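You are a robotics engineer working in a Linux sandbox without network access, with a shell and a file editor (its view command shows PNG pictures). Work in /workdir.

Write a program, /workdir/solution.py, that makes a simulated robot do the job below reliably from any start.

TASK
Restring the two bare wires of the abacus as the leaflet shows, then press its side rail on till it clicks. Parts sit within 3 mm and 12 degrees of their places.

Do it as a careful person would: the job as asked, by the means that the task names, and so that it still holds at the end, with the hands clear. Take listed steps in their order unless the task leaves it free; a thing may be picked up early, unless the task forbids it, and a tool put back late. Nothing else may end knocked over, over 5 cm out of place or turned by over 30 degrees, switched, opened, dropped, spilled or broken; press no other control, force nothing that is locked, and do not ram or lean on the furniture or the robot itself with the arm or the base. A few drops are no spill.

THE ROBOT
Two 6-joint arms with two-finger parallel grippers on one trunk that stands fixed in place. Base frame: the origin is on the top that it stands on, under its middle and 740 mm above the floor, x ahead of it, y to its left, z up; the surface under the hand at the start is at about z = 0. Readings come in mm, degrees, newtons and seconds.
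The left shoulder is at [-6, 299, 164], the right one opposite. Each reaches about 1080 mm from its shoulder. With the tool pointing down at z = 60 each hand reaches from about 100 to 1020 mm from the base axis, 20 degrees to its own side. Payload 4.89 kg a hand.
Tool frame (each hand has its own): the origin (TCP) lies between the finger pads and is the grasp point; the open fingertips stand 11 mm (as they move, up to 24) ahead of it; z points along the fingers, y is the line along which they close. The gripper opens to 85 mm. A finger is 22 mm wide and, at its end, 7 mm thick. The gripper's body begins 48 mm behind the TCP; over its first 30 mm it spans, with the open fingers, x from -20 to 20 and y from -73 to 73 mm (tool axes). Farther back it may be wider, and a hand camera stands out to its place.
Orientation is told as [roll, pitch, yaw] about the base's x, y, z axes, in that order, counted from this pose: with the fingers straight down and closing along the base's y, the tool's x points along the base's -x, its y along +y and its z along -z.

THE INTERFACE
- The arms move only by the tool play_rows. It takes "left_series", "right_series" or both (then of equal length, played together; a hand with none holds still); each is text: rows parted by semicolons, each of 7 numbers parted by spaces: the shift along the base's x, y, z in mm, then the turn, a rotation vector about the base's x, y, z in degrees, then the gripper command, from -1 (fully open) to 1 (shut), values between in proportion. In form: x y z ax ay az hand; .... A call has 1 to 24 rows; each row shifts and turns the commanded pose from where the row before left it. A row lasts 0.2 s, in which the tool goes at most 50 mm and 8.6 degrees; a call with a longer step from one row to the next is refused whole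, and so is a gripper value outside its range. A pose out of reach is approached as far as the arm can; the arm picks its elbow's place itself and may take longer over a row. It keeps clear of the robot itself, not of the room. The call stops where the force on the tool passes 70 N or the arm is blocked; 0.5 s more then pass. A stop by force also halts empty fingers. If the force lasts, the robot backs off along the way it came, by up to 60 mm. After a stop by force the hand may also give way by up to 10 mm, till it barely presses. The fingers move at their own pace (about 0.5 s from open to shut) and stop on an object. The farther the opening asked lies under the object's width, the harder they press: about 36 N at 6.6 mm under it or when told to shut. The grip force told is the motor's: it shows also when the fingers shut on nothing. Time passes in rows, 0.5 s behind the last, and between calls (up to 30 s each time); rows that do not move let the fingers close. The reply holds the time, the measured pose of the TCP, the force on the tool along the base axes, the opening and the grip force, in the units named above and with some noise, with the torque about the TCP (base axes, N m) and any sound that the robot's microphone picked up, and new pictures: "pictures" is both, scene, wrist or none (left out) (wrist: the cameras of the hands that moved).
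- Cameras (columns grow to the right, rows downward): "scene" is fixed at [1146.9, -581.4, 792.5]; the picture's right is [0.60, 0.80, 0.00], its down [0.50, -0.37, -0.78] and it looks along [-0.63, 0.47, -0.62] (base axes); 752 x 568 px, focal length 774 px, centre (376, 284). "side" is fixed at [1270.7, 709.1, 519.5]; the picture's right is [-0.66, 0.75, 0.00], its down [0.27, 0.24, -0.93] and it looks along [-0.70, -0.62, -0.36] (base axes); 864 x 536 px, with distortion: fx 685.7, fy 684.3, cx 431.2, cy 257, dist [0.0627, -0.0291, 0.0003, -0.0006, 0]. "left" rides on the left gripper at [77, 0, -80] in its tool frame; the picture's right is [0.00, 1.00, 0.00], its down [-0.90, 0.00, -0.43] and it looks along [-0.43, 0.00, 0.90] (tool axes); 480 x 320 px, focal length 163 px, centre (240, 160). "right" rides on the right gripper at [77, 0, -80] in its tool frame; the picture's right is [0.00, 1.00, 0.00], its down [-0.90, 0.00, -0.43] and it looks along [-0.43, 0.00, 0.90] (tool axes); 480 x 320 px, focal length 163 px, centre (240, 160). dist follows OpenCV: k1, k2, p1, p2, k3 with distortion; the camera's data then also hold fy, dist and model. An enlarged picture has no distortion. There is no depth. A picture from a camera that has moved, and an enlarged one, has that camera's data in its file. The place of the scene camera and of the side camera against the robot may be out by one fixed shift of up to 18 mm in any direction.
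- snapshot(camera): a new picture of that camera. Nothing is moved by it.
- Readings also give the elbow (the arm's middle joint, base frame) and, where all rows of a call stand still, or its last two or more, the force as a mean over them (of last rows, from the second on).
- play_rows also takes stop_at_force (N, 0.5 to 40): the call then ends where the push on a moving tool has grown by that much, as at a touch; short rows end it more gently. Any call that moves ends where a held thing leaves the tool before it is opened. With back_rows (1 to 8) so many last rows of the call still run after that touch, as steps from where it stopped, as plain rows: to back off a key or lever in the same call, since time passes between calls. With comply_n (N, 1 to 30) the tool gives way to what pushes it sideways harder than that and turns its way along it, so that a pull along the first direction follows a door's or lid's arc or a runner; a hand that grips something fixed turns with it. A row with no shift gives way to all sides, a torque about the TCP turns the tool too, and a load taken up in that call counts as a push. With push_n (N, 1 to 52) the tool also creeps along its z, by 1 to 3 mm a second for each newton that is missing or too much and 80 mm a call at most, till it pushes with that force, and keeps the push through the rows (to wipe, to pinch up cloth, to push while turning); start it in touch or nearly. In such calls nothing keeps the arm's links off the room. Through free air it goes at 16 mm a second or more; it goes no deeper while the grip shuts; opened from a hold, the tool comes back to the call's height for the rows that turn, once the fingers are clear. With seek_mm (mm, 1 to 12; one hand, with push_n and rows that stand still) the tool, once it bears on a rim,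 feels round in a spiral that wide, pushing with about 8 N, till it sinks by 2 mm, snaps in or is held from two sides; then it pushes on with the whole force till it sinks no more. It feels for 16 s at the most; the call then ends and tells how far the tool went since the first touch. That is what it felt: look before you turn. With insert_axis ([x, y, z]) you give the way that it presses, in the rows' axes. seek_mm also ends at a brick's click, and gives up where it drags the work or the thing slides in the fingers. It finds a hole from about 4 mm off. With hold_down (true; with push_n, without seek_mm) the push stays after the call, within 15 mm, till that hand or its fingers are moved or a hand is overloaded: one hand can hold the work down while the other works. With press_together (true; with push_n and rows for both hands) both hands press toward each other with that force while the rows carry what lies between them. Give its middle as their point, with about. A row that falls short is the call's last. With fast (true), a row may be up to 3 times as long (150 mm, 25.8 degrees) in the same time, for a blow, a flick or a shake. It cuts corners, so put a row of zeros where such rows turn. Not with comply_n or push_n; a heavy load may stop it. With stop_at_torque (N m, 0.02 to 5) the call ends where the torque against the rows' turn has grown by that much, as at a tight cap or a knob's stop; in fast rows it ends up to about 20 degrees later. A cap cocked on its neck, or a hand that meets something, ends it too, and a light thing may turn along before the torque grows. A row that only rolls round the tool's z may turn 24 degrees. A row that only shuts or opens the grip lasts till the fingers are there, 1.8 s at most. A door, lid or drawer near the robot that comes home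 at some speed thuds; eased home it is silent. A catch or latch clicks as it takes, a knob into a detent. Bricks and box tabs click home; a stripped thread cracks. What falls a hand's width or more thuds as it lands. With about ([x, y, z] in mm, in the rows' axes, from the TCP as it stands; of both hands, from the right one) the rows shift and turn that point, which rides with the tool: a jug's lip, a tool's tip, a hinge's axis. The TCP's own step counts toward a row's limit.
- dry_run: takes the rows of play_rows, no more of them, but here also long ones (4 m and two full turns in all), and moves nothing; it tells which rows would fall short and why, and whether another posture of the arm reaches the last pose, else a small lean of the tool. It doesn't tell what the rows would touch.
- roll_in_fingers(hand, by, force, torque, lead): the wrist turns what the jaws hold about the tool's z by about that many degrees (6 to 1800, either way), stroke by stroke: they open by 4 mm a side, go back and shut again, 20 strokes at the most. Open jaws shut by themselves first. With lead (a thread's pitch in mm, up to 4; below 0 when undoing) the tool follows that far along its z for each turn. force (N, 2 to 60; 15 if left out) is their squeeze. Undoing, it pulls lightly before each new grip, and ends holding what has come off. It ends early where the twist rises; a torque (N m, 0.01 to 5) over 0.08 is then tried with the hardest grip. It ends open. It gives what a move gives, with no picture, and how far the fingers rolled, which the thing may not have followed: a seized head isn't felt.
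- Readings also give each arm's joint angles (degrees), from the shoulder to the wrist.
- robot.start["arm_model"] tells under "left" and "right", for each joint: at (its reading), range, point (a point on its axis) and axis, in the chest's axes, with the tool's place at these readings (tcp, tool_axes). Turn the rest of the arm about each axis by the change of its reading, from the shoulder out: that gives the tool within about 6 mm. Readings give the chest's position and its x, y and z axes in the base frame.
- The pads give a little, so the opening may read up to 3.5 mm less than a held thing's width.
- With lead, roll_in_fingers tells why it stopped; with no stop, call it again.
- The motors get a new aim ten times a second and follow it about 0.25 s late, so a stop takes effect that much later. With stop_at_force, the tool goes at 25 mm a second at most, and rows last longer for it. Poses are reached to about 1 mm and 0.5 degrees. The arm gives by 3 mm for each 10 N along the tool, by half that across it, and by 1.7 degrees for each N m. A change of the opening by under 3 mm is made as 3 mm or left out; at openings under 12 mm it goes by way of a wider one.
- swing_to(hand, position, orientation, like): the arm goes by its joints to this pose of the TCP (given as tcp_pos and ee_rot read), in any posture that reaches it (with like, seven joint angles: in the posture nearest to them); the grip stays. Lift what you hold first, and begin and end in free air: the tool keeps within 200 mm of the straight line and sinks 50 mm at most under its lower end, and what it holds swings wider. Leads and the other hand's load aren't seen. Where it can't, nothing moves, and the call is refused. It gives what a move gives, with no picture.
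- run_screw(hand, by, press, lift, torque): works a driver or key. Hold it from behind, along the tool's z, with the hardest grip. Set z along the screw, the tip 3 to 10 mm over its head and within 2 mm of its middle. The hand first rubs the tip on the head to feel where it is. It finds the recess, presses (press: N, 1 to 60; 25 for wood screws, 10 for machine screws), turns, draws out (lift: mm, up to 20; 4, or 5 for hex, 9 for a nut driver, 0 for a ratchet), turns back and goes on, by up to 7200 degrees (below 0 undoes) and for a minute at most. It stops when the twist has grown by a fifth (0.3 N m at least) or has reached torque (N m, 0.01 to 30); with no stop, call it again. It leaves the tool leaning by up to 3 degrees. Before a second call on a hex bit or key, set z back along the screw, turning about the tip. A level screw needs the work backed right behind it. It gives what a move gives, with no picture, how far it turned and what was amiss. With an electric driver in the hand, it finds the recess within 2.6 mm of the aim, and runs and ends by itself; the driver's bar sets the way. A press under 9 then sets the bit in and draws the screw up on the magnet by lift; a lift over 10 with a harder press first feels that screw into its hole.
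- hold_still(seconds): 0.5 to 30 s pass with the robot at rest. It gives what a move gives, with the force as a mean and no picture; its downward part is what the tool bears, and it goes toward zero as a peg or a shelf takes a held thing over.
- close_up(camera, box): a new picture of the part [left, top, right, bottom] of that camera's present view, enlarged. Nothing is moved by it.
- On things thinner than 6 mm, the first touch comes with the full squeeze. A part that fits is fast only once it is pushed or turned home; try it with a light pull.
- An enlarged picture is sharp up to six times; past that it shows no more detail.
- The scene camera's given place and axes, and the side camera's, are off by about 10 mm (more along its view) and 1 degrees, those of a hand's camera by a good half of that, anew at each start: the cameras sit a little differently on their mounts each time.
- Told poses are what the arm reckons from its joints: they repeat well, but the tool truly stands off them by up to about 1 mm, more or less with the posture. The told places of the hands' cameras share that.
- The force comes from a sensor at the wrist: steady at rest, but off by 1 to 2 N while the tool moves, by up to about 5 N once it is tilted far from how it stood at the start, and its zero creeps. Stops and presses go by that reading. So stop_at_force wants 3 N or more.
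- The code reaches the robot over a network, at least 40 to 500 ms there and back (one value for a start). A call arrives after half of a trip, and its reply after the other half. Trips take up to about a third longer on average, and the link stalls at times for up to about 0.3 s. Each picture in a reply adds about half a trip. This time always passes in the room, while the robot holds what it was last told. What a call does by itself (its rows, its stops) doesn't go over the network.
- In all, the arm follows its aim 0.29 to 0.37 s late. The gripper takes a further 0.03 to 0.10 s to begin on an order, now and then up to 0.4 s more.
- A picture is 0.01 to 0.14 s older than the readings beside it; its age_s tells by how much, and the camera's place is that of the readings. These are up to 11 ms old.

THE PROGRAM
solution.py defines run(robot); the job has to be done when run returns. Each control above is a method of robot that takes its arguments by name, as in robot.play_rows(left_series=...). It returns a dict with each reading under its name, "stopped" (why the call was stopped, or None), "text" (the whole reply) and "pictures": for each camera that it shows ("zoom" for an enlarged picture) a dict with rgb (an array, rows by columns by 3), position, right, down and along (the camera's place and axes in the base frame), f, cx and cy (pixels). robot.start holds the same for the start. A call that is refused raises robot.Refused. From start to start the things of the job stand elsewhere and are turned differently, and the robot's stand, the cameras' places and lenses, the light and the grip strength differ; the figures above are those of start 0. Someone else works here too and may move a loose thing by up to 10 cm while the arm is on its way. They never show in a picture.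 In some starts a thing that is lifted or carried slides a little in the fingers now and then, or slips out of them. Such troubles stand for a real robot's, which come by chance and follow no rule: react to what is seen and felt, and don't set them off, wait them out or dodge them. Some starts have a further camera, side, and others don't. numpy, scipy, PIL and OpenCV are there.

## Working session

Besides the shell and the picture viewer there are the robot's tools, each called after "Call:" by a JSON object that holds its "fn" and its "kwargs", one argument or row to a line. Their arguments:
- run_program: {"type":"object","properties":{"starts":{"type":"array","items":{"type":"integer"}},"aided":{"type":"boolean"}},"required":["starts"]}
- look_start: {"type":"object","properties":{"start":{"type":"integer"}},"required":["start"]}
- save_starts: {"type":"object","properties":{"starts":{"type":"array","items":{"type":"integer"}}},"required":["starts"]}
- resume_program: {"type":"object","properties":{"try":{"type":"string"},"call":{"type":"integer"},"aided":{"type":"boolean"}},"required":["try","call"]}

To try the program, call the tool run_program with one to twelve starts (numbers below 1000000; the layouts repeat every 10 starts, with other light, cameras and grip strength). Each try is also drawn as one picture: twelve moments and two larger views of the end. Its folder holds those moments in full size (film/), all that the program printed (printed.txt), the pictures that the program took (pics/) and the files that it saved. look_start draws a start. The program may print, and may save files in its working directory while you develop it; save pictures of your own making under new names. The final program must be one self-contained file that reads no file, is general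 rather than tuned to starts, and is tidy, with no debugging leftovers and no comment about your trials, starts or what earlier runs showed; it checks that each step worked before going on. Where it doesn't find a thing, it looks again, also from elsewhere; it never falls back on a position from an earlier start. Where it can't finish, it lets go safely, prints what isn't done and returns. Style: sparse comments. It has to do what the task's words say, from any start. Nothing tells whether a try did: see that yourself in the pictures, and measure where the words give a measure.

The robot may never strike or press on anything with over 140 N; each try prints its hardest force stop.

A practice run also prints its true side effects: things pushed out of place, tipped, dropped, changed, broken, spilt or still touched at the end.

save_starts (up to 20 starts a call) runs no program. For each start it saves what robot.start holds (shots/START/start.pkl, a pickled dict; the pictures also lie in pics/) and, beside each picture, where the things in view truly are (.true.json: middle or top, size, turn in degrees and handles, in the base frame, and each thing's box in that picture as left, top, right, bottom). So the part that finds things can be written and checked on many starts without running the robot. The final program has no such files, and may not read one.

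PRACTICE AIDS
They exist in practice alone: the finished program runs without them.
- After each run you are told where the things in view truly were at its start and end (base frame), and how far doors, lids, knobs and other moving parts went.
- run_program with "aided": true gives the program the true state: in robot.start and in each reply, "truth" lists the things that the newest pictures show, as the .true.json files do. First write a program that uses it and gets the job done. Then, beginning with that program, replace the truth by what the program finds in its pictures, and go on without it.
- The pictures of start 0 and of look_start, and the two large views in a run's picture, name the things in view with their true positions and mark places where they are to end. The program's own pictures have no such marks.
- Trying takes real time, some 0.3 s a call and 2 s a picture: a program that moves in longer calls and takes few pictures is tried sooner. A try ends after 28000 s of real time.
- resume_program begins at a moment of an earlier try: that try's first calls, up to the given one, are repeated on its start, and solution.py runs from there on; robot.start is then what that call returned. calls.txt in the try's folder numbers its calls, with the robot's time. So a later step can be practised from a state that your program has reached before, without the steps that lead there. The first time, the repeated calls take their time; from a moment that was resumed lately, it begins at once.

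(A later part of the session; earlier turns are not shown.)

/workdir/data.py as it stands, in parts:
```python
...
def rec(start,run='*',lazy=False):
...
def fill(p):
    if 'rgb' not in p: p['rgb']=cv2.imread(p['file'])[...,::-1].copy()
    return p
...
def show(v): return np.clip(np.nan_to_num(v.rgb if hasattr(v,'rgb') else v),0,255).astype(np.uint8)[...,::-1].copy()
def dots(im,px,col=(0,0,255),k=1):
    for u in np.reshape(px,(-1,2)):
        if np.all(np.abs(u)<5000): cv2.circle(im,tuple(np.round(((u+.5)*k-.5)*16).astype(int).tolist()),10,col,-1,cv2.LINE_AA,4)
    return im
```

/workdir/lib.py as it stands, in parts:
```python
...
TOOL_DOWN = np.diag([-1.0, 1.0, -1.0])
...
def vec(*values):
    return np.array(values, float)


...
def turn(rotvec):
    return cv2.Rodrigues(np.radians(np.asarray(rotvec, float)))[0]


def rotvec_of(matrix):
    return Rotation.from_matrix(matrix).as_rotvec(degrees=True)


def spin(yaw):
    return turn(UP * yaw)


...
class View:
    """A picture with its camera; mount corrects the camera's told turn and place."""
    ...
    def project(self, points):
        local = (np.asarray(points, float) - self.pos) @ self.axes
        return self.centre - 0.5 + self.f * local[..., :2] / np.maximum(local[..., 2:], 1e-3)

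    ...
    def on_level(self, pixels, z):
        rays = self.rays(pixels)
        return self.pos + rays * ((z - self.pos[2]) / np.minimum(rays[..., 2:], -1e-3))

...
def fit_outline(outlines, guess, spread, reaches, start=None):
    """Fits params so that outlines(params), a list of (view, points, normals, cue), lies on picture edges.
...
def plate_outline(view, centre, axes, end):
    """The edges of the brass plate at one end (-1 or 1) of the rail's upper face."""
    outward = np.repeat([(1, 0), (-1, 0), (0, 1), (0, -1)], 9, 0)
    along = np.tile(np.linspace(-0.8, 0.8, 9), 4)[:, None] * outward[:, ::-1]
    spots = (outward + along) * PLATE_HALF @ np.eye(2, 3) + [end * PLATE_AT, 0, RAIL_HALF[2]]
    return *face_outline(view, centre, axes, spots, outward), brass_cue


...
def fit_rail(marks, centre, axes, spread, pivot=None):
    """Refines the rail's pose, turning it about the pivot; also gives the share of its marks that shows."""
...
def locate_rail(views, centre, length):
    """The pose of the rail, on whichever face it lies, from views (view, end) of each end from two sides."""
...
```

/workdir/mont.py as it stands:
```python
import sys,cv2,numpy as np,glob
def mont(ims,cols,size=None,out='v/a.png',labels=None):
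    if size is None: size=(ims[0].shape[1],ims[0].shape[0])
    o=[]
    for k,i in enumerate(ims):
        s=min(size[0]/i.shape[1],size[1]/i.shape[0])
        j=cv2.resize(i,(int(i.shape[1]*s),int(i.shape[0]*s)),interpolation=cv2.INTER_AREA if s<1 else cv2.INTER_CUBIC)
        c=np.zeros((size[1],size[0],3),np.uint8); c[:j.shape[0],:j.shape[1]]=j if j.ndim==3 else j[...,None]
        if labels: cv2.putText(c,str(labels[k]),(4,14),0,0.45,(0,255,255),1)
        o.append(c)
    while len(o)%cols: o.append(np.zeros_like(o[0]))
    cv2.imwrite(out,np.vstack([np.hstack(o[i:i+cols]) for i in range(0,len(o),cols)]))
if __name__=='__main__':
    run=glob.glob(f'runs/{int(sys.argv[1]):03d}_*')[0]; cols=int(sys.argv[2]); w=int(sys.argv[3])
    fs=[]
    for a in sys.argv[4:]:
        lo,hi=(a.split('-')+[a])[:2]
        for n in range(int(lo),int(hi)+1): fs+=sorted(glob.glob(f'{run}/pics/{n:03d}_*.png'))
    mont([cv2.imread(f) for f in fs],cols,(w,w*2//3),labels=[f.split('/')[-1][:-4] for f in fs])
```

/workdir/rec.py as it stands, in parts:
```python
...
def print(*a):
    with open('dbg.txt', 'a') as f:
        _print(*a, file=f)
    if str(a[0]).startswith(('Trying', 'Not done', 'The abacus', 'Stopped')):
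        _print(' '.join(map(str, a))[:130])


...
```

```bash
cd /workdir && for s in 60 63; do grep -v -e ^survey -e ^gauge runs/016_start$s/dbg.txt | cut -c1-130; done
```

```text
STEP laying the rail on
  rail [525.9 419.7  26.6] [-0.2  0.1 -0.1] 0.81
  plan left 0 [-0.  0.  0.] [-25.    0.   19.5]
  close 0.9655172413793104
  grip [ 0.2 -0.4  0.7] 22.1 [0.  0.2 0.4]
  grip [ 0.5 -0.9  1.2] 15.1 [ 2.7  0.2 -0.4]
  grip [-0.4  0.2 -0.5] 22.1 [ 0.1 -0.7  2.8]
Trying again: flipped on purpose
  lay [ 0. -0.  1.] [408.7  63.5   7.7]
  rail [500.5  87.2 180.9] [-3.3  6.4 87.9] 0.33
  rail on [17.1 15.5]
  rail [408.7  63.9   8.9] [179.7  -0.  -90.2] 0.98
  plan right 90 [-0.  0.  0.] [-25.   -0.   19.5]
  close 0.5
  grip [-0.6  0.1  0.1] 22.1 [0.1 0.3 0.8]
  grip [0.  0.7 0.3] 15.1 [-0.7  0.8  2.7]
  grip [-0.4 -0.2  0.3] 22.1 [2.3 0.8 0.1]
  wires [ 0.09  0.11  0.   -0.06] [0.93 0.5 ]
  held [ 0.57 -0.53  1.88] [ 0.   -3.29 -0.  ] 0.97 22.1
  settled [ 0.15  0.15 -0.2 ] [-0.01 -0.1   0.01]
  lowered -0.6 [-0.1 -0.2  4.4]  False
  held [0.44 0.43 1.73] [-0.   -3.09  0.  ] 1.0 22.1
  rail [505.5  80.2 184.6] [ 0.2 -0.1 90.1] 1.0
  rail on [2.1 2.5]
STEP pressing the rail home
  touch [ 0.4  0.2 -0.2] [0.3 0.4 2. ] 
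  push 12 [ 0.9 -0.  -1.1] [-1.1 -1.  12.3] 
  push 22 [ 1.1  0.1 -1.2] [-2.1 -2.6 23.4] 
  push 32 [ 1.   0.2 -1.3] [-2.6 -4.6 31.6] 
  push 42 [ 1.1  0.3 -1.3] [-2.8 -3.8 42.1] 
  push 52 [ 1.7  0.3 -1.5] [-4.2 -5.  51. ] heard: snap
  touch [-1.1 -0.  -1.4] [0.1 0.3 1.8] 
  push 12 [-0.8 -0.  -1.5] [-1.4 -1.3 13. ] 
  push 22 [-0.3  0.2 -1.5] [-2.4 -2.7 22.5] 
  push 32 [ 0.   0.3 -1.5] [-3.3 -4.2 32.2] 
  push 42 [ 0.2  0.3 -1.5] [-3.7 -5.  41.5] 
  push 52 [ 0.2  0.1 -1.4] [-4.3 -5.9 50.9] 
  touch [ 0.6 -0.7 -1.1] [0.1 0.6 1.7] 
  push 12 [ 0.8 -0.7 -1.2] [-0.8 -1.2 12.2] 
  push 22 [ 1.  -0.4 -1.3] [-2.5 -2.4 22.1] 
  push 32 [ 1.1 -0.4 -1.4] [-3.6 -6.2 32.8] 
  push 42 [ 0.8 -0.5 -1.4] [-3.1 -4.6 42.3] 
  push 52 [ 1.  -0.5 -1.5] [-4.5 -6.3 52.4] 
  rail [505.9  80.9 183.3] [ 1.   0.  90.1] 0.85
  rail on [1.5 1.2]
The abacus is strung and its rail is on.
STEP laying the rail on
  rail [544.1 304.5  13.4] [-27.1   0.1 -16.4] 0.85
Trying again: the rail is out of reach
  rail [ 500.9 -113.1  180.3] [11.6  6.1 86.4] 0.3
  rail on [17.1 16.1]
  rail [544.1 304.3  13.9] [-27.1   0.5 -16.4] 0.8
Trying again: the rail is out of reach
  rail [ 510.  -126.9  177.2] [-176.8   -7.3   86.2] 0.28
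  rail on [21.6 17.9]
  rail [544.1 304.2  14.2] [-27.3   0.4 -16.4] 0.78
Trying again: the rail is out of reach
  rail [ 500.7 -120.1  174.7] [-0.4  3.5 88.8] 0.38
  rail on [ 7.2 15.2]
  rail [544.2 304.5  13.9] [-27.2   0.4 -16.4] 0.88
Trying again: the rail is out of reach
  rail [ 501.9 -123.   177.1] [ 4.2  0.1 88.3] 0.37
  rail on [9.6 6.9]
  rail [544.1 304.3  13.9] [-27.1   0.3 -16.4] 0.85
Trying again: the rail is out of reach
  rail [ 502.9 -123.5  176.7] [ 1.7 -1.9 88.8] 0.43
  rail on [11.7  4.8]
  rail [544.  304.1  13.9] [-27.1   0.3 -16.4] 0.85
Trying again: the rail is out of reach
Not done: laying the rail on; pressing the rail home
```

```bash
cd /workdir
cat > t_v.py <<'E'
from data import *
from lib import *
L=rec(60,'016',True)
notes={e[1]['hand']:e[1] for e in L if e[0]=='note'}
ims=[]
for n,e in enumerate(L):
  if e[0]=='close_up' and e[3]=='seat':
    h=e[1]['camera']; mount=notes[h]['mount']
    r=L[n-1][2]; pos=np.array(r[h+'_tcp_pos']); ax=Rotation.from_euler('xyz',r[h+'_ee_rot'],degrees=True).as_matrix()@TOOL_DOWN
    v=View(fill(L[n][2]['pictures']['zoom']),mount); print(n,h,mount,e[1]['box'],pos,r[h+'_ee_rot'])
    axes=ax@np.diag([1,-1,-1]); c=pos+ax@vec(-35,0,19.5)
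    im=show(v); dots(im,v.project(plate_outline(v,c,axes,1)[1]))
    for s in (-1,1): dots(im,v.project([pos+ax@vec(11,s*11,z) for z in np.arange(-10,24,1.)]),(255,255,0))
    c2,a2,s=fit_rail([(plate_outline,v,1)],c,axes,(9,9,9,9,9,9)); print('  free',((c2+a2@vec(117,0,7.5)-pos)@ax).round(1),rotvec_of(axes.T@a2).round(1),s)
    ims.append(im)
mont(ims,3,(450,300))
E
python3 t_v.py
```

```text
148 right [ 0.11 -0.53  0.51  0.54 -5.21 -4.81] [206, 103, 357, 204] [460.2 113.9 247.3] [0.0, 0.0, -90.0]
  free [82.2 -1.1 12.2] [0.1 0.1 0.5] 0.75
150 right [ 0.11 -0.53  0.51  0.54 -5.21 -4.81] [136, 16, 344, 155] [504.7 114.8 227.9] [0.0, 0.0, -90.0]
  free [82.5 -0.5  7.8] [ 0.4 -2.1 -0. ] 1.0
158 right [ 0.11 -0.53  0.51  0.54 -5.21 -4.81] [129, 12, 348, 159] [505.6 115.4 202. ] [0.0, -3.0, -90.0]
  free [82.  -0.1  3.6] [ 0.3 -4.1 -0.4] 1.0
```

View /workdir/v/a.png

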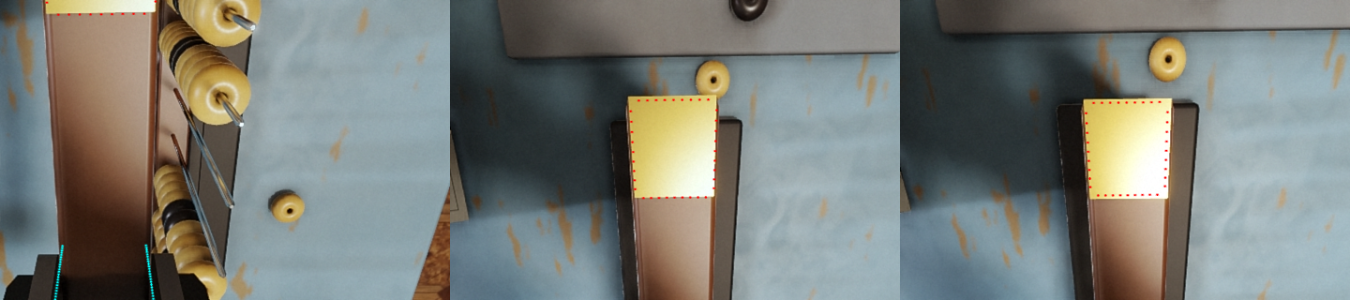

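```bash
cd /workdir && cat > t_v.py <<'E'
from data import *
import lib
from lib import *
log=lib.brass_cue
def lin(i,o):
    s=i-o; return (1.7*s[...,1]-0.7*s[...,2])/15
for name,cue in (('log',log),('lin',lin)):
  lib.brass_cue=cue; print(name)
  for run,s,n,off in (('016',60,150,35),('013',41,54,70),('013',40,54,25),('013',40,117,25)):
    L=rec(s,run,True); e=L[n]; notes={e[1]['hand']:e[1] for e in L if e[0]=='note'}
    h=e[1]['camera']; mount=notes[h]['mount']
    r=L[n-1][2]; pos=np.array(r[h+'_tcp_pos']); ax=Rotation.from_euler('xyz',r[h+'_ee_rot'],degrees=True).as_matrix()@TOOL_DOWN
    v=View(fill(L[n][2]['pictures']['zoom']),mount)
    axes=ax@np.diag([1,-1,-1]); c=pos+ax@vec(-off,0,19.5)
    c2,a2,sh=fit_rail([(plate_outline,v,1)],c,axes,(9,9,9,.3,.3,.3)); print('  held',((c2+a2@vec(117,0,7.5)-pos)@ax-[117-off,0,12]).round(1),round(sh,2))
  for run,s,ns,g,yaw in (('016',60,(39,40,42,43),(524,422,20),0),('016',63,(40,41,43,44),(542,302,20),-17),('013',41,(39,40,42,43),(505,495,20),-54),('012',0,(39,40,42,43),(528,422,20),0),('015',50,(39,40,42,43),(525,421,20),0)):
    L=rec(s,run,True); notes={e[1]['hand']:e[1] for e in L if e[0]=='note'}; h=L[ns[0]][1]['camera']
    V=[View(fill(L[n][2]['pictures']['zoom']),notes[h]['mount']) for n in ns]; g=vec(*g); l=spin(yaw)[:,0]
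    V=[(v,int(np.sign((v.on_level(vec(240,160),20)-g)@l))) for v in V]
    c,a,sh=locate_rail(V,g,l); print('  lying',c,Rotation.from_matrix(a).as_euler('xyz',degrees=True),round(sh,2))
    def o(p):
        lib.PLATE_HALF=p[6:8]; return [plate_outline(v,c+a@p[:3],a@turn(p[3:6]),e) for v,e in V]
    p,_=fit_outline(o,[0]*6+[11,10.2],[3]*8,(4,2,2)); print('      size',p[6:]); lib.PLATE_HALF=vec(11,10.2)
E
python3 t_v.py
```

```text
log
  held [ 0.5 -0.5 -4.1] 0.94
  held [-0.8  0.7  0.4] 1.0
  held [ 1.5 -0.2 -1.9] 1.0
  held [ 0.4 -0.2 -0.1] 1.0
  lying [525.91 419.66  26.6 ] [-0.2   0.07 -0.1 ] 0.81
      size [11.15 10.26]
  lying [544.07 304.51  13.37] [-27.08   0.13 -16.43] 0.85
      size [10.95 10.26]
  lying [505.93 491.94  17.83] [  6.77  -3.78 -54.21] 0.81
      size [11.1  10.22]
  lying [525.75 419.29  26.52] [-0.62  0.29  0.05] 1.0
      size [11.12 10.28]
  lying [525.9  418.4   25.87] [ 0.39 -0.11  0.17] 0.8
      size [11.1  10.16]
lin
  held [ 0.5 -0.1 -2.6] 1.0
  held [-1.   0.5  1.1] 1.0
  held [1.8 0.1 2. ] 1.0
  held [ 0.4 -0.1  0.6] 1.0
  lying [525.98 419.58  26.55] [-1.14  0.08 -0.1 ] 0.77
      size [10.82 10.11]
  lying [544.27 304.25  13.75] [-28.85   0.15 -16.44] 0.88
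      size [10.8  10.08]
  lying [505.92 491.97  18.13] [  6.87  -3.57 -54.18] 0.9
      size [11.06 10.11]
  lying [525.7  419.24  26.72] [-1.42  0.15  0.05] 0.92
      size [11.05 10.11]
  lying [525.96 418.55  26.17] [ 0.92 -0.2   0.19] 0.78
      size [11.08 10.06]
```

```bash
cd /workdir && wc -l src/* && cat build.py rec.py resume.py flip.py
```

```text
  150 src/10_geom.py
   98 src/15_hand.py
   68 src/20_edges.py
   76 src/30_beads.py
   35 src/35_frame.py
   73 src/36_solids.py
  110 src/37_rail.py
  146 src/40_map.py
  165 src/50_plan.py
  498 src/60_job.py
 1419 total
import glob,sys
s='\n\n'.join(open(f).read().strip('\n')+'\n' for f in sorted(glob.glob('src/*.py')))
open('lib.py','w').write(s)
if len(sys.argv)>1:
    open('solution.py','w').write(s+''.join('\n\n'+open(f).read() for f in sys.argv[1:] if f!='final'))
import pickle as _pickle


class Recorder:
    def __init__(s, robot):
        s._r = robot; s.start = robot.start; s.Refused = robot.Refused
        s.log = [('start', {}, s._strip(robot.start), None)]; s.tag = None

    def _strip(s, r):
        r = dict(r)
        r['pictures'] = {k: {a: b for a, b in p.items() if a != 'rgb'} for k, p in (r.get('pictures') or {}).items()}
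        return r

    def __getattr__(s, name):
        def call(**kw):
            r = getattr(s._r, name)(**kw)
            s.log.append((name, kw, s._strip(r), s.tag))
            return r
        return call

    def save(s):
        _pickle.dump(s.log, open('rec.pkl', 'wb'))


_run = run
_print = print


def print(*a):
    with open('dbg.txt', 'a') as f:
        _print(*a, file=f)
    if str(a[0]).startswith(('Trying', 'Not done', 'The abacus', 'Stopped')):
        _print(' '.join(map(str, a))[:130])


def run(robot):
    rec = Recorder(robot)
    try:
        _run(rec)
    finally:
        rec.save()
RESUME = 14
_lay = Job.lay_rail_on
FLIP = [0]


def lay_rail_on(self):
    if not FLIP[0]:
        FLIP[0] = 1
        self.pick_rail()
        n = 2 if self.scene.frame[1] > 0 else 1
        self.load.plates = vec(0, 0, 1) if n == 2 else vec(0, 1, 0)
        while self.load.plates[2] > -0.7:
            self.pass_rail()
        raise Setback("flipped on purpose")
    _lay(self)


Job.lay_rail_on = lay_rail_on
```

```bash
cd /workdir && cat src/60_job.py
```

```text
PATTERN = {0: ["light"] * 4 + ["dark"] * 2 + ["light"] * 4, 1: ["light", "dark", "dark", "light"]}
SURVEY = ((530, 60, 0, 0), (430, 60, -25, 25), (430, 260, 20, 25), (530, 270, 0, 0))
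GAUGE = ((0, 0, 290, 0, 0), (10, 10, 240, 70, 0), (10, -10, 240, -70, 0), (-10, 0, 240, 0, -20), (0, 0, 230, 0, 0))


class Setback(Exception):
    """A step did not work out; the job looks at the table anew and tries again."""


class Load:
    """A held thing: its half sizes and, in the tool's axes, its centre, its axes and where a rail's plates face."""

    def __init__(self, half, centre, axes, plates=None):
        self.half, self.centre, self.axes, self.plates = half, centre, axes, plates


class Job:
    def __init__(self, robot):
        self.robot = robot
        self.hands = [Hand(robot, name) for name in ("left", "right")]
        self.hand = self.hands[0]
        self.scene = self.planner = self.load = self.rail_on_frame = None
        self.frames = {}
        self.frame_yaws = np.arange(-180, 180, 6)
        self.calibrated = set()
        self.misses = []
        self.surveys = 0
        self.clicked = False

    # Moving

    def go(self, pos, axes=None, opening=None):
        arrived = self.hand.move(pos, axes, opening)
        self.check_load()
        if not arrived:
            raise Setback("the arm did not get there (%s)" % self.hand.stopped)

    def check_load(self):
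        if self.load and self.hand.width < self.hand.opening + 1.5:
            self.load = None
            raise Setback("a part slipped out of the fingers")

    def rise(self):
        if self.hand.pos[2] < HOVER - 5:
            self.hand.move(at_height(self.hand.pos, HOVER))

    def approach(self, pos, axes, opening=None):
        """Comes down on the pose from above, unless the hand is over it already."""
        hand = self.hand
        if norm((pos - hand.pos)[:2]) > 12 or not hand.holds(axes):
            self.rise()
            self.go(at_height(pos, max(HOVER, pos[2])), axes, opening)
        if norm(pos - hand.pos) > 2:
            self.go(pos, axes, opening)

    def settle(self, point, target, axes=None):
        """Brings a point that rides with the tool to the target, as closely as the arm can."""
        hand = self.hand
        for _ in range(6):
            self.go(target - (hand.axes if axes is None else axes) @ point, axes)
            twist = 0 if axes is None else rotvec_of(hand.axes @ axes.T)[2]
            if norm((target - hand.pos - hand.axes @ point) * [0.7, 1, 0.2]) < 0.35 and abs(twist) < 0.15:
                break

    def park(self):
        self.rise()
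        self.go(PARKING[self.hand.name], tool_axes(0))

    def use(self, hand):
        if hand is not self.hand:
            self.park()
            self.hand = hand

    def hand_costs(self):
        return {hand: 0.0 if hand is self.hand else 0.6 for hand in self.hands}

    def use_for_frame(self):
        """Takes the hand that best reaches over the frame; gives the frame's pose as that hand reckons it."""
        pose = place(self.scene.frame, (0, 0, HOVER)), tool_axes(facing(self.scene.frame))
        costs = self.hand_costs()
        self.use(min(costs, key=lambda hand: 5 * costs[hand] + self.planner.arm_cost(hand, *pose)))
        return self.frames.get(self.hand, self.scene.frame)

    def grip(self, pos, width):
        """Advances the open fingers to pos and shuts them on a thing of this width."""
        hand, way = self.hand, unit(pos - self.hand.pos)
        if not hand.move(pos, step=3, stop_at_force=4):
            if (pos - hand.pos) @ way > 3:
                raise Setback("a finger met something")
            hand.move(hand.pos - 1.2 * way)
        hand.move(opening=width - 9)
        print("  grip", (hand.pos - pos).round(1), hand.width, hand.force)  # DEBUG
        if not width - 3.5 < hand.width < width + 4:
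            hand.move(opening=width + 9)
            raise Setback("the grip missed")

    def set_down(self):
        """Lays what the hand holds flat on an empty part of the table; gives its place."""
        hand, load = self.hand, self.load
        self.robot.tag = "lay"
        up = load.axes[:, 2] * -np.sign(load.axes[2, 2])
        lean = tool_axes(0, np.clip(math.degrees(math.atan2(-up[0], -up[2])), -35, 35))
        choice = self.planner.free_spot(hand, load.centre, lean, load.half)
        if choice:
            self.approach(choice[2] + 18 * UP, choice[3])
        hand.move(at_height(hand.pos, load.half[2] - (hand.axes @ load.centre)[2] - 1), step=1.5, stop_at_force=3)
        print("  lay", (hand.axes @ up).round(2), (hand.pos + hand.axes @ load.centre).round(1))  # DEBUG
        hand.move(hand.pos + UP)
        self.let_go(BEAD_OPENING + 6)
        place = hand.pos + hand.axes @ load.centre
        self.rise()
        return place

    def let_go(self, opening):
        self.hand.move(opening=opening)
        self.load = None

    # Looking

    def survey(self):
        self.robot.tag = "survey"
        views, shift = [], vec(-15, -20, 10) * (self.surveys % 3)
        self.surveys += 1
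        for hand in sorted(self.hands, key=lambda hand: hand is not self.hand):
            self.use(hand)
            self.rise()
            side, own = np.sign(hand.base[1]), []
            for x, y, yaw, pitch in SURVEY:
                self.go((vec(x, y, 330) + shift) * [1, side, 1], tool_axes(side * yaw, pitch), 85)
                own += hand.look_around()
            if hand not in self.calibrated:
                hand.mount, matches = calibrate(own)
                if matches > 100:
                    self.calibrated.add(hand)
            views += own
        scene = Scene(views, next(iter(self.frames.values()), None), self.frame_yaws)
        print("survey", scene.frame, round(scene.frame_score, 2), scene.rail, round(scene.rail_score, 2), [(b.colour[0], *b.centre[:2].astype(int).tolist(), round(float(b.doubt))) for b in scene.beads if b.doubt < 20])  # DEBUG
        if scene.frame_score < 0.3:
            raise Setback("the abacus is not to be seen")
        for bead in scene.beads:
            bead.doubt += sum(15 for spot in self.misses if norm((spot - bead.centre)[:2]) < 15)
        self.scene, self.planner = scene, Planner(scene, self.hands)

    def gauge_frame(self):
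        """The frame's pose as the present hand reckons it; measuring it also refines that hand's camera mount."""
        hand, frame, views = self.hand, self.scene.frame, []
        if hand in self.frames:
            return self.frames[hand]
        self.robot.tag = "gauge"
        self.rise()
        middle, yaw = on_wires(frame, [0.5], 0)[0], facing(frame)
        for *offset, turned, pitch in GAUGE:
            self.go(middle + spin(yaw) @ offset, tool_axes(yaw + turned, pitch))
            views.append(hand.look_at(at_height(middle, 160), 160))

        def outlines(p):
            for view in views:
                view.correct(p[:6])
            return [stack_outline(view, p[6:]) for view in views]

        p, shares = fit_outline(outlines, [*hand.mount, *frame], [0.3] * 3 + [1.5] * 3 + [5, 5, 2, 3], (14, 8, 4, 2, 2))
        print("gauge", hand.name, (p[:6] - hand.mount).round(2), p[6:].round(2), shares.round(2))  # DEBUG
        if shares.mean() < 0.5:
            self.frames.clear()
            raise Setback("the abacus is not where it was")
        hand.mount, self.frames[hand] = p[:6], p[6:]
        self.frame_yaws = p[9] + np.arange(-60, 61, 6)
        self.robot.log.append(("note", {"hand": hand.name, "mount": p[:6], "frame": p[6:]}, {"pictures": {}}, "note"))  # DEBUG
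        return self.frames[hand]

    def sight_frame(self, point, span, wires):
        """Updates the frame's pose from a picture of the stacks and of these wires' tips."""
        frame, view = self.frames[self.hand], self.hand.look_at(point, span)
        frame, shares = fit_outline(lambda p: [stack_outline(view, p), wire_outline(view, p, wires)],
                                    frame, (2, 2, 0.05, 0.2), (8, 4, 2, 2))
        print("  wires", (frame - self.frames[self.hand]).round(2), shares.round(2))  # DEBUG
        if shares[0] < 0.35:
            self.frames.clear()
            raise Setback("the abacus is not where it was")
        self.frames[self.hand] = frame
        return frame

    # Beads

    def sight_bead(self, bead, views):
        """Takes a further picture of the bead and updates its pose; tells whether it is there."""
        views.append(self.hand.look_at(bead.centre, 80))
        centre, axis, share = locate_bead(views, bead.colour, bead.centre)
        print("  sight", bead.colour, centre.round(1), "tilt %.0f share %.2f" % (angle_between(axis * np.sign(axis[2]), UP), share))  # DEBUG
        level = BEAD_LEVELS[np.abs(BEAD_LEVELS - centre[2]).argmin()]
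        if abs(axis[2]) > 0.9 and (len(views) == 1 or abs(level - centre[2]) < 3.5):
            centre = views[-1].on_level(views[-1].project(centre), level)
            centre, axis = fit_bead(views[-1:], bead.colour, centre, UP, (2, 2, 0.1, 1, 1), ALL_ROUND)[0], UP
        bead.centre, bead.axis = centre, axis
        return share > 0.4

    def reach_bead(self, bead, pos, axes):
        """Looks at the bead from high and from low above it; gives the pose to grip it in, or None."""
        views = []
        for above in (HOVER - pos[2], 45):
            self.approach(pos + above * UP, axes, BEAD_OPENING)
            choice = self.sight_bead(bead, views) and self.planner.bead_grasp([bead], {self.hand: 0}, axes)
            if not choice:
                return None
            pos, axes = choice[2:]
        return pos, axes

    def pick_bead(self, colour):
        """Takes the handiest bead of this colour; tells whether it lay flat."""
        while True:
            choice = self.planner.bead_grasp([b for b in self.scene.beads if b.colour == colour], self.hand_costs())
            if choice is None:
                raise Setback("no %s bead is within reach" % colour)
            hand, bead = choice[:2]
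            self.use(hand)
            self.gauge_frame()
            self.robot.tag = "pick"
            self.scene.beads.remove(bead)
            self.misses.append(bead.centre)
            pose = self.reach_bead(*choice[1:])
            if pose:
                break
            if bead.doubt < 5:
                raise Setback("a bead is not where it was")
        pos, axes = pose
        print("  plan", hand.name, round(split_axes(axes)[0]), split_axes(axes)[1].round(), ((bead.centre - pos) @ axes).round(1))  # DEBUG
        self.approach(pos + 45 * UP, axes)
        self.grip(pos, 2 * BEAD_RADIUS)
        self.misses.pop()
        self.load = Load(vec(BEAD_RADIUS, BEAD_RADIUS, BEAD_HALF), (bead.centre - hand.pos) @ hand.axes * [1, 0, 1],
                         hand.axes.T @ upright(bead.axis).T)
        self.rise()
        return bead.axis is UP

    def sight_held_bead(self, colour):
        hand, load = self.hand, self.load
        guess = hand.pos + hand.axes @ load.centre
        view = hand.look_at(guess, 60)
        shifts = grid(np.arange(-9, 9.1, 0.6), [-0.6, 0, 0.6], [0]) @ hand.axes.T
        found = search_bead([view], colour, guess + shifts, [hand.axes @ load.axes[:, 2]], HELD_ARC)
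        found, tilted, share = fit_bead([view], colour, *found, (2, 2, 0.5, 2, 2), HELD_ARC)
        print("  held", ((found - guess) @ hand.axes).round(2), (tilted @ hand.axes - load.axes[:, 2]).round(2), round(share, 2), hand.width)  # DEBUG
        if share < 0.4:
            raise Setback("the bead does not show in the fingers")
        load.centre = (found - hand.pos) @ hand.axes

    def thread(self, colour, wire):
        """Lowers the held bead over the wire's tip and lets it slide down."""
        hand, load, frame = self.hand, self.load, self.frames[self.hand]
        self.robot.tag = "thread"
        axes = threading_axes(frame, load.axes[:, 2])
        side = np.sign((hand.pos - frame[:3]) @ spin(frame[3])[:, 1])
        self.go(place(frame, (WIRE_PITCH * wire, 70 * side, HOVER)), axes)
        for nudge in (0, 0, 1.5, -1.5):
            self.go(on_wires(frame, [wire], WIRE_TOP + 24)[0] - axes @ load.centre)
            frame = self.sight_frame(on_wires(frame, [wire], WIRE_TOP - 8)[0], 130, range(wire - 1, wire + 2))
            self.sight_held_bead(colour)
            self.settle(load.centre, place(frame, (WIRE_PITCH * wire, nudge, WIRE_TOP + 10)))
            start = hand.pos  # DEBUG
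            print("  settled", (hand.pos + hand.axes @ load.centre - place(frame, (WIRE_PITCH * wire, nudge, WIRE_TOP + 10))).round(2))  # DEBUG
            through = hand.move(hand.pos - 20 * UP, step=1.25, stop_at_force=6)
            print("  insert", through, (hand.pos - start).round(2), hand.force, hand.width)  # DEBUG
            self.check_load()
            if through:
                return self.let_go(BEAD_OPENING - 1)
            self.go(hand.pos + 12 * UP)
        raise Setback("a bead did not go over its wire")

    def string_bead(self, wire, level):
        colour = PATTERN[wire][level]
        for _ in range(3):
            if self.pick_bead(colour):
                return self.thread(colour, wire)
            self.scene.beads.append(Bead(colour, at_height(self.set_down(), BEAD_HALF), 0))
        raise Setback("a bead does not lie flat")

    def bead_is_strung(self, wire, level):
        self.use_for_frame()
        frame = self.gauge_frame()
        self.robot.tag = "count"
        self.rise()
        centre, yaw = on_wires(frame, [wire], FIRST_BEAD + BEAD_PITCH * level)[0], facing(frame)
        self.go(at_height(centre, HOVER - 10) - spin(yaw) @ vec(80, 0, 0), tool_axes(yaw, -15), 50)
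        view = self.hand.look_at(centre, 140)
        share = fit_bead([view], PATTERN[wire][level], centre, UP, (0.5, 0.7, 1, 1, 1), UPPER_ARC)[2]
        print("  count", round(share, 2))  # DEBUG
        return share > 0.45

    # Rail

    def sight_rail(self, centre, length, tool):
        """Looks at both ends of the rail from both sides; gives its pose and the share of it that shows."""
        hand, views = self.hand, []
        tool = tool_axes(split_axes(tool)[0])
        self.rise()
        for way in sorted((tool[:, 1], -tool[:, 1]), key=lambda way: way @ (centre - hand.pos)):
            hand.move(self.planner.vantage(hand, centre + 215 * UP - 35 * tool[:, 0], tool, way), tool, 85)
            views += [(hand.look_at(centre + end * PLATE_AT * length, 120), end) for end in (-1, 1)]
        centre, axes, share = locate_rail(views, centre, length)
        print("  rail", centre.round(1), Rotation.from_matrix(axes).as_euler("xyz", degrees=True).round(1), round(share, 2))  # DEBUG
        return centre, axes, share

    def rail_load(self, centre, axes):
        hand = self.hand
        half = rail_faces(axes, -hand.axes[:, 2])[1]
        return Load(half, (centre - hand.pos) @ hand.axes * [1, 0, 1], np.diag([1.0, -1.0, -1.0]), axes[:, 2] @ hand.axes)

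    def pick_rail(self):
        if self.rail_on_frame:
            centre, axes = self.rail_on_frame
            self.frames.setdefault(self.hand, self.scene.frame)
        elif self.scene.rail_score > 0.45:
            centre, axes = at_height(self.scene.rail, 20), spin(self.scene.rail[3])
            choice = self.planner.rail_grasp(centre, axes, self.hand_costs())
            if choice is None:
                raise Setback("the rail is out of reach")
            self.use(choice[0])
            self.gauge_frame()
            self.robot.tag = "rail"
            centre, axes, share = self.sight_rail(centre, axes[:, 0], choice[3])
            if share < 0.5:
                raise Setback("the rail is not where it was")
        else:
            raise Setback("the rail is not to be seen")
        hand = self.hand
        choice = self.planner.rail_grasp(centre, axes, {hand: 0}, hand.axes)
        if choice is None:
            raise Setback("the rail is out of reach")
        pos, tool = choice[2:]
        width = 2 * rail_faces(axes, UP)[1][1]
        print("  plan", hand.name, round(split_axes(tool)[0]), split_axes(tool)[1].round(), ((centre - pos) @ tool).round(1))  # DEBUG
        self.approach(pos + 35 * UP, tool, width + RAIL_PLAY)
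        end = np.sign(tool[:, 0] @ axes[:, 0])
        marks = marks_in([(hand.look_at(centre + end * 105 * axes[:, 0], 90), end)], centre, axes)
        print("  close", fit_rail(marks, centre, axes, (2, 2, 1, 1, 0.3, 0.3))[2])  # DEBUG
        if abs(axes[2, 2]) > 0.7 and fit_rail(marks, centre, axes, (2, 2, 1, 1, 0.3, 0.3))[2] < 0.4:
            raise Setback("the rail is not where it was")
        self.grip(pos, width)
        self.load, self.rail_on_frame = self.rail_load(centre, axes), None
        self.go(at_height(hand.pos, HOVER + 20))

    def pass_rail(self):
        """Hands the rail to the other hand, which takes it by the next pair of faces."""
        giver, load = self.hand, self.load
        taker = self.hands[giver is self.hands[0]]
        self.robot.tag = "pass"
        poses = self.planner.handover(giver, taker, load)
        if poses is None:
            raise Setback("the hands cannot meet to turn the rail")
        self.go(*poses[0])
        (planned, _), (pos, tool) = poses
        pos, width = pos + giver.pos - planned, 2 * load.half[2]
        plates = giver.axes @ load.plates
        axes = np.column_stack([giver.axes[:, 0], np.cross(plates, giver.axes[:, 0]), plates])
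        self.hand, self.load, leaving, holding = taker, None, taker, giver
        try:
            for back in (150, 35):
                self.go(pos - back * tool[:, 2], tool, width + 2 * RAIL_PLAY)
            self.grip(pos, width)
            load, leaving, holding = self.rail_load(giver.pos + giver.axes @ load.centre, axes), giver, taker
        finally:
            self.hand = leaving
            leaving.move(opening=45)
            leaving.move(leaving.pos - 120 * leaving.axes[:, 2])
            leaving.move(PARKING[leaving.name], tool_axes(0))
            self.hand, self.load = holding, load
        self.check_load()

    def sight_held_rail(self):
        """Updates how the rail lies in the jaws; gives how high its higher end is over the seat."""
        hand, load = self.hand, self.load
        centre, axes = hand.pos + hand.axes @ load.centre, hand.axes @ load.axes
        view = hand.look_at(centre + axes @ vec(PLATE_AT, 0, RAIL_HALF[2]), 110)
        centre, axes, share = locate_held_rail(view, centre, axes, hand.pos + 18 * hand.axes[:, 2])
        print("  held", ((centre - hand.pos) @ hand.axes - load.centre).round(2), rotvec_of(load.axes.T @ hand.axes.T @ axes).round(2), share.round(2), hand.width)  # DEBUG
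        if share < 0.45:
            raise Setback("the rail does not show in the fingers")
        load.centre, load.axes = (centre - hand.pos) @ hand.axes, hand.axes.T @ axes
        return centre[2] + PLATE_AT * abs(axes[2, 0]) - self.frames[hand][2] - RAIL_SEAT

    def lay_rail_on(self):
        """Carries the rail, plates up, over the frame and lowers it over the pegs."""
        self.pick_rail()
        while self.load.plates[2] > -0.7:
            self.pass_rail()
        hand, load = self.hand, self.load
        if hand.width > 2 * RAIL_HALF[1] + 0.8:
            raise Setback("the rail sits askew in the fingers")
        frame = self.frames.setdefault(hand, self.scene.frame)
        self.robot.tag = "seat"
        way = math.copysign(1, wrap(split_axes(hand.axes)[0] - facing(frame)))

        def level():
            return spin(facing(frame) - 90 * way) @ load.axes.T

        side = np.sign((hand.pos - frame[:3]) @ spin(frame[3])[:, 1])
        self.approach(place(frame, (0, 45 * side, RAIL_SEAT + 45)) - level() @ load.centre, level())
        frame = self.sight_frame(place(frame, (0, 0, 160)) + 45 * level()[:, 0], 170, range(-3, 4))
        for nudge in ((0, 0), (0, 0), (1.2, 0), (-1.2, 0), (0, 1.2), (0, -1.2)):
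            self.go(place(frame, (0, 0, RAIL_SEAT + 26)) - level() @ load.centre, level())
            self.sight_held_rail()
            self.settle(load.centre, place(frame, (*nudge, RAIL_SEAT + 15)), level())
            print("  settled", (hand.pos + hand.axes @ load.centre - place(frame, (*nudge, RAIL_SEAT + 15))).round(2), rotvec_of(hand.axes @ level().T).round(2))  # DEBUG
            hand.move(hand.pos - 17 * UP, step=1, stop_at_force=7)
            self.listen()
            self.check_load()
            print("  lowered", round((hand.pos + hand.axes @ load.centre - frame[:3])[2] - RAIL_SEAT, 1), hand.force, hand.heard, bool(hand.stopped))  # DEBUG
            if self.clicked or self.sight_held_rail() < 5:
                return self.let_go(2 * RAIL_HALF[1] + 2 * RAIL_PLAY)
        raise Setback("the rail did not go over its pegs")

    def rail_is_on(self):
        frame = self.use_for_frame()
        self.robot.tag = "railcheck"
        seat, length = place(frame, (0, 0, RAIL_SEAT)), spin(frame[3])[:, 0]
        yaw = facing(frame) + math.copysign(90, split_axes(self.hand.axes)[0] - facing(frame))
        centre, axes, share = self.sight_rail(seat, length, tool_axes(yaw))
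        self.rail_on_frame = (centre, axes) if share > 0.6 else None
        misses = norm(centre - seat + np.outer([-PLATE_AT, PLATE_AT], axes[:, 0] - length))
        print("  rail on", misses.round(1))  # DEBUG
        return share > 0.6 and axes[2, 2] > 0.99 and misses.max() < 4.5

    def listen(self):
        self.clicked |= any(sound in self.hand.heard for sound in ("snap", "click"))

    def press_rail(self):
        """Presses on the rail with the shut fingers, harder and harder till it clicks."""
        frame = self.use_for_frame()
        hand = self.hand
        self.robot.tag = "press"
        for along in (-105, 105, 0):
            self.clicked = False
            spot = place(frame, (along, 0, RAIL_SEAT + RAIL_HALF[2] + finger_tip(0)))
            self.approach(spot + 12 * UP, tool_axes(facing(frame)), 0)
            hand.move(spot - 4 * UP, step=1, stop_at_force=4)
            print("  touch", (hand.pos - spot).round(1), hand.force, hand.heard)  # DEBUG
            if not hand.stopped:
                raise Setback("the rail is not under the fingers")
            self.listen()
            for force in (12, 22, 32, 42, 52):
                if not self.clicked:
                    hand.play([np.zeros(6)] * 7, push_n=force)
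                    print("  push", force, (hand.pos - spot).round(1), hand.force, hand.heard)  # DEBUG
                    self.listen()
            self.rise()
        self.clicked = True

    def rail_is_home(self):
        return self.clicked and self.rail_is_on()

    # The whole job

    def persist(self, step, check, *arguments):
        """Does the step till the check confirms it, looking the table over anew after each setback."""
        fresh = self.scene is not None
        for attempt in range(6):
            try:
                if self.load:
                    self.set_down()
                if not fresh:
                    self.survey()
                if attempt and check(*arguments):
                    return True
                step(*arguments)
                if check(*arguments):
                    return True
                print("Trying again: the step does not show as done")
            except (Setback, self.robot.Refused) as setback:
                print("Trying again:", setback)
            fresh = False
        return False

    def steps(self):
        for wire, colours in PATTERN.items():
            for level, colour in enumerate(colours):
                name = "%s bead %d of bare wire %d" % (colour, level + 1, wire + 1)
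                yield name, self.string_bead, self.bead_is_strung, wire, level
        yield "laying the rail on", self.lay_rail_on, self.rail_is_on
        yield "pressing the rail home", self.press_rail, self.rail_is_home


def run(robot):
    job = Job(robot)
    left = list(job.steps())
    try:
        job.use(job.hands[1])
        if RESUME: left = left[RESUME:]  # DEBUG
        while left and (print("STEP", left[0][0]) or job.persist(*left[0][1:])):  # DEBUG
            left.pop(0)
        if job.load:
            job.set_down()
        job.park()
    except (Setback, robot.Refused) as setback:
        print("Stopped:", setback)
    print("Not done: " + "; ".join(step[0] for step in left) if left else "The abacus is strung and its rail is on.")


RESUME = 0  # DEBUG
```

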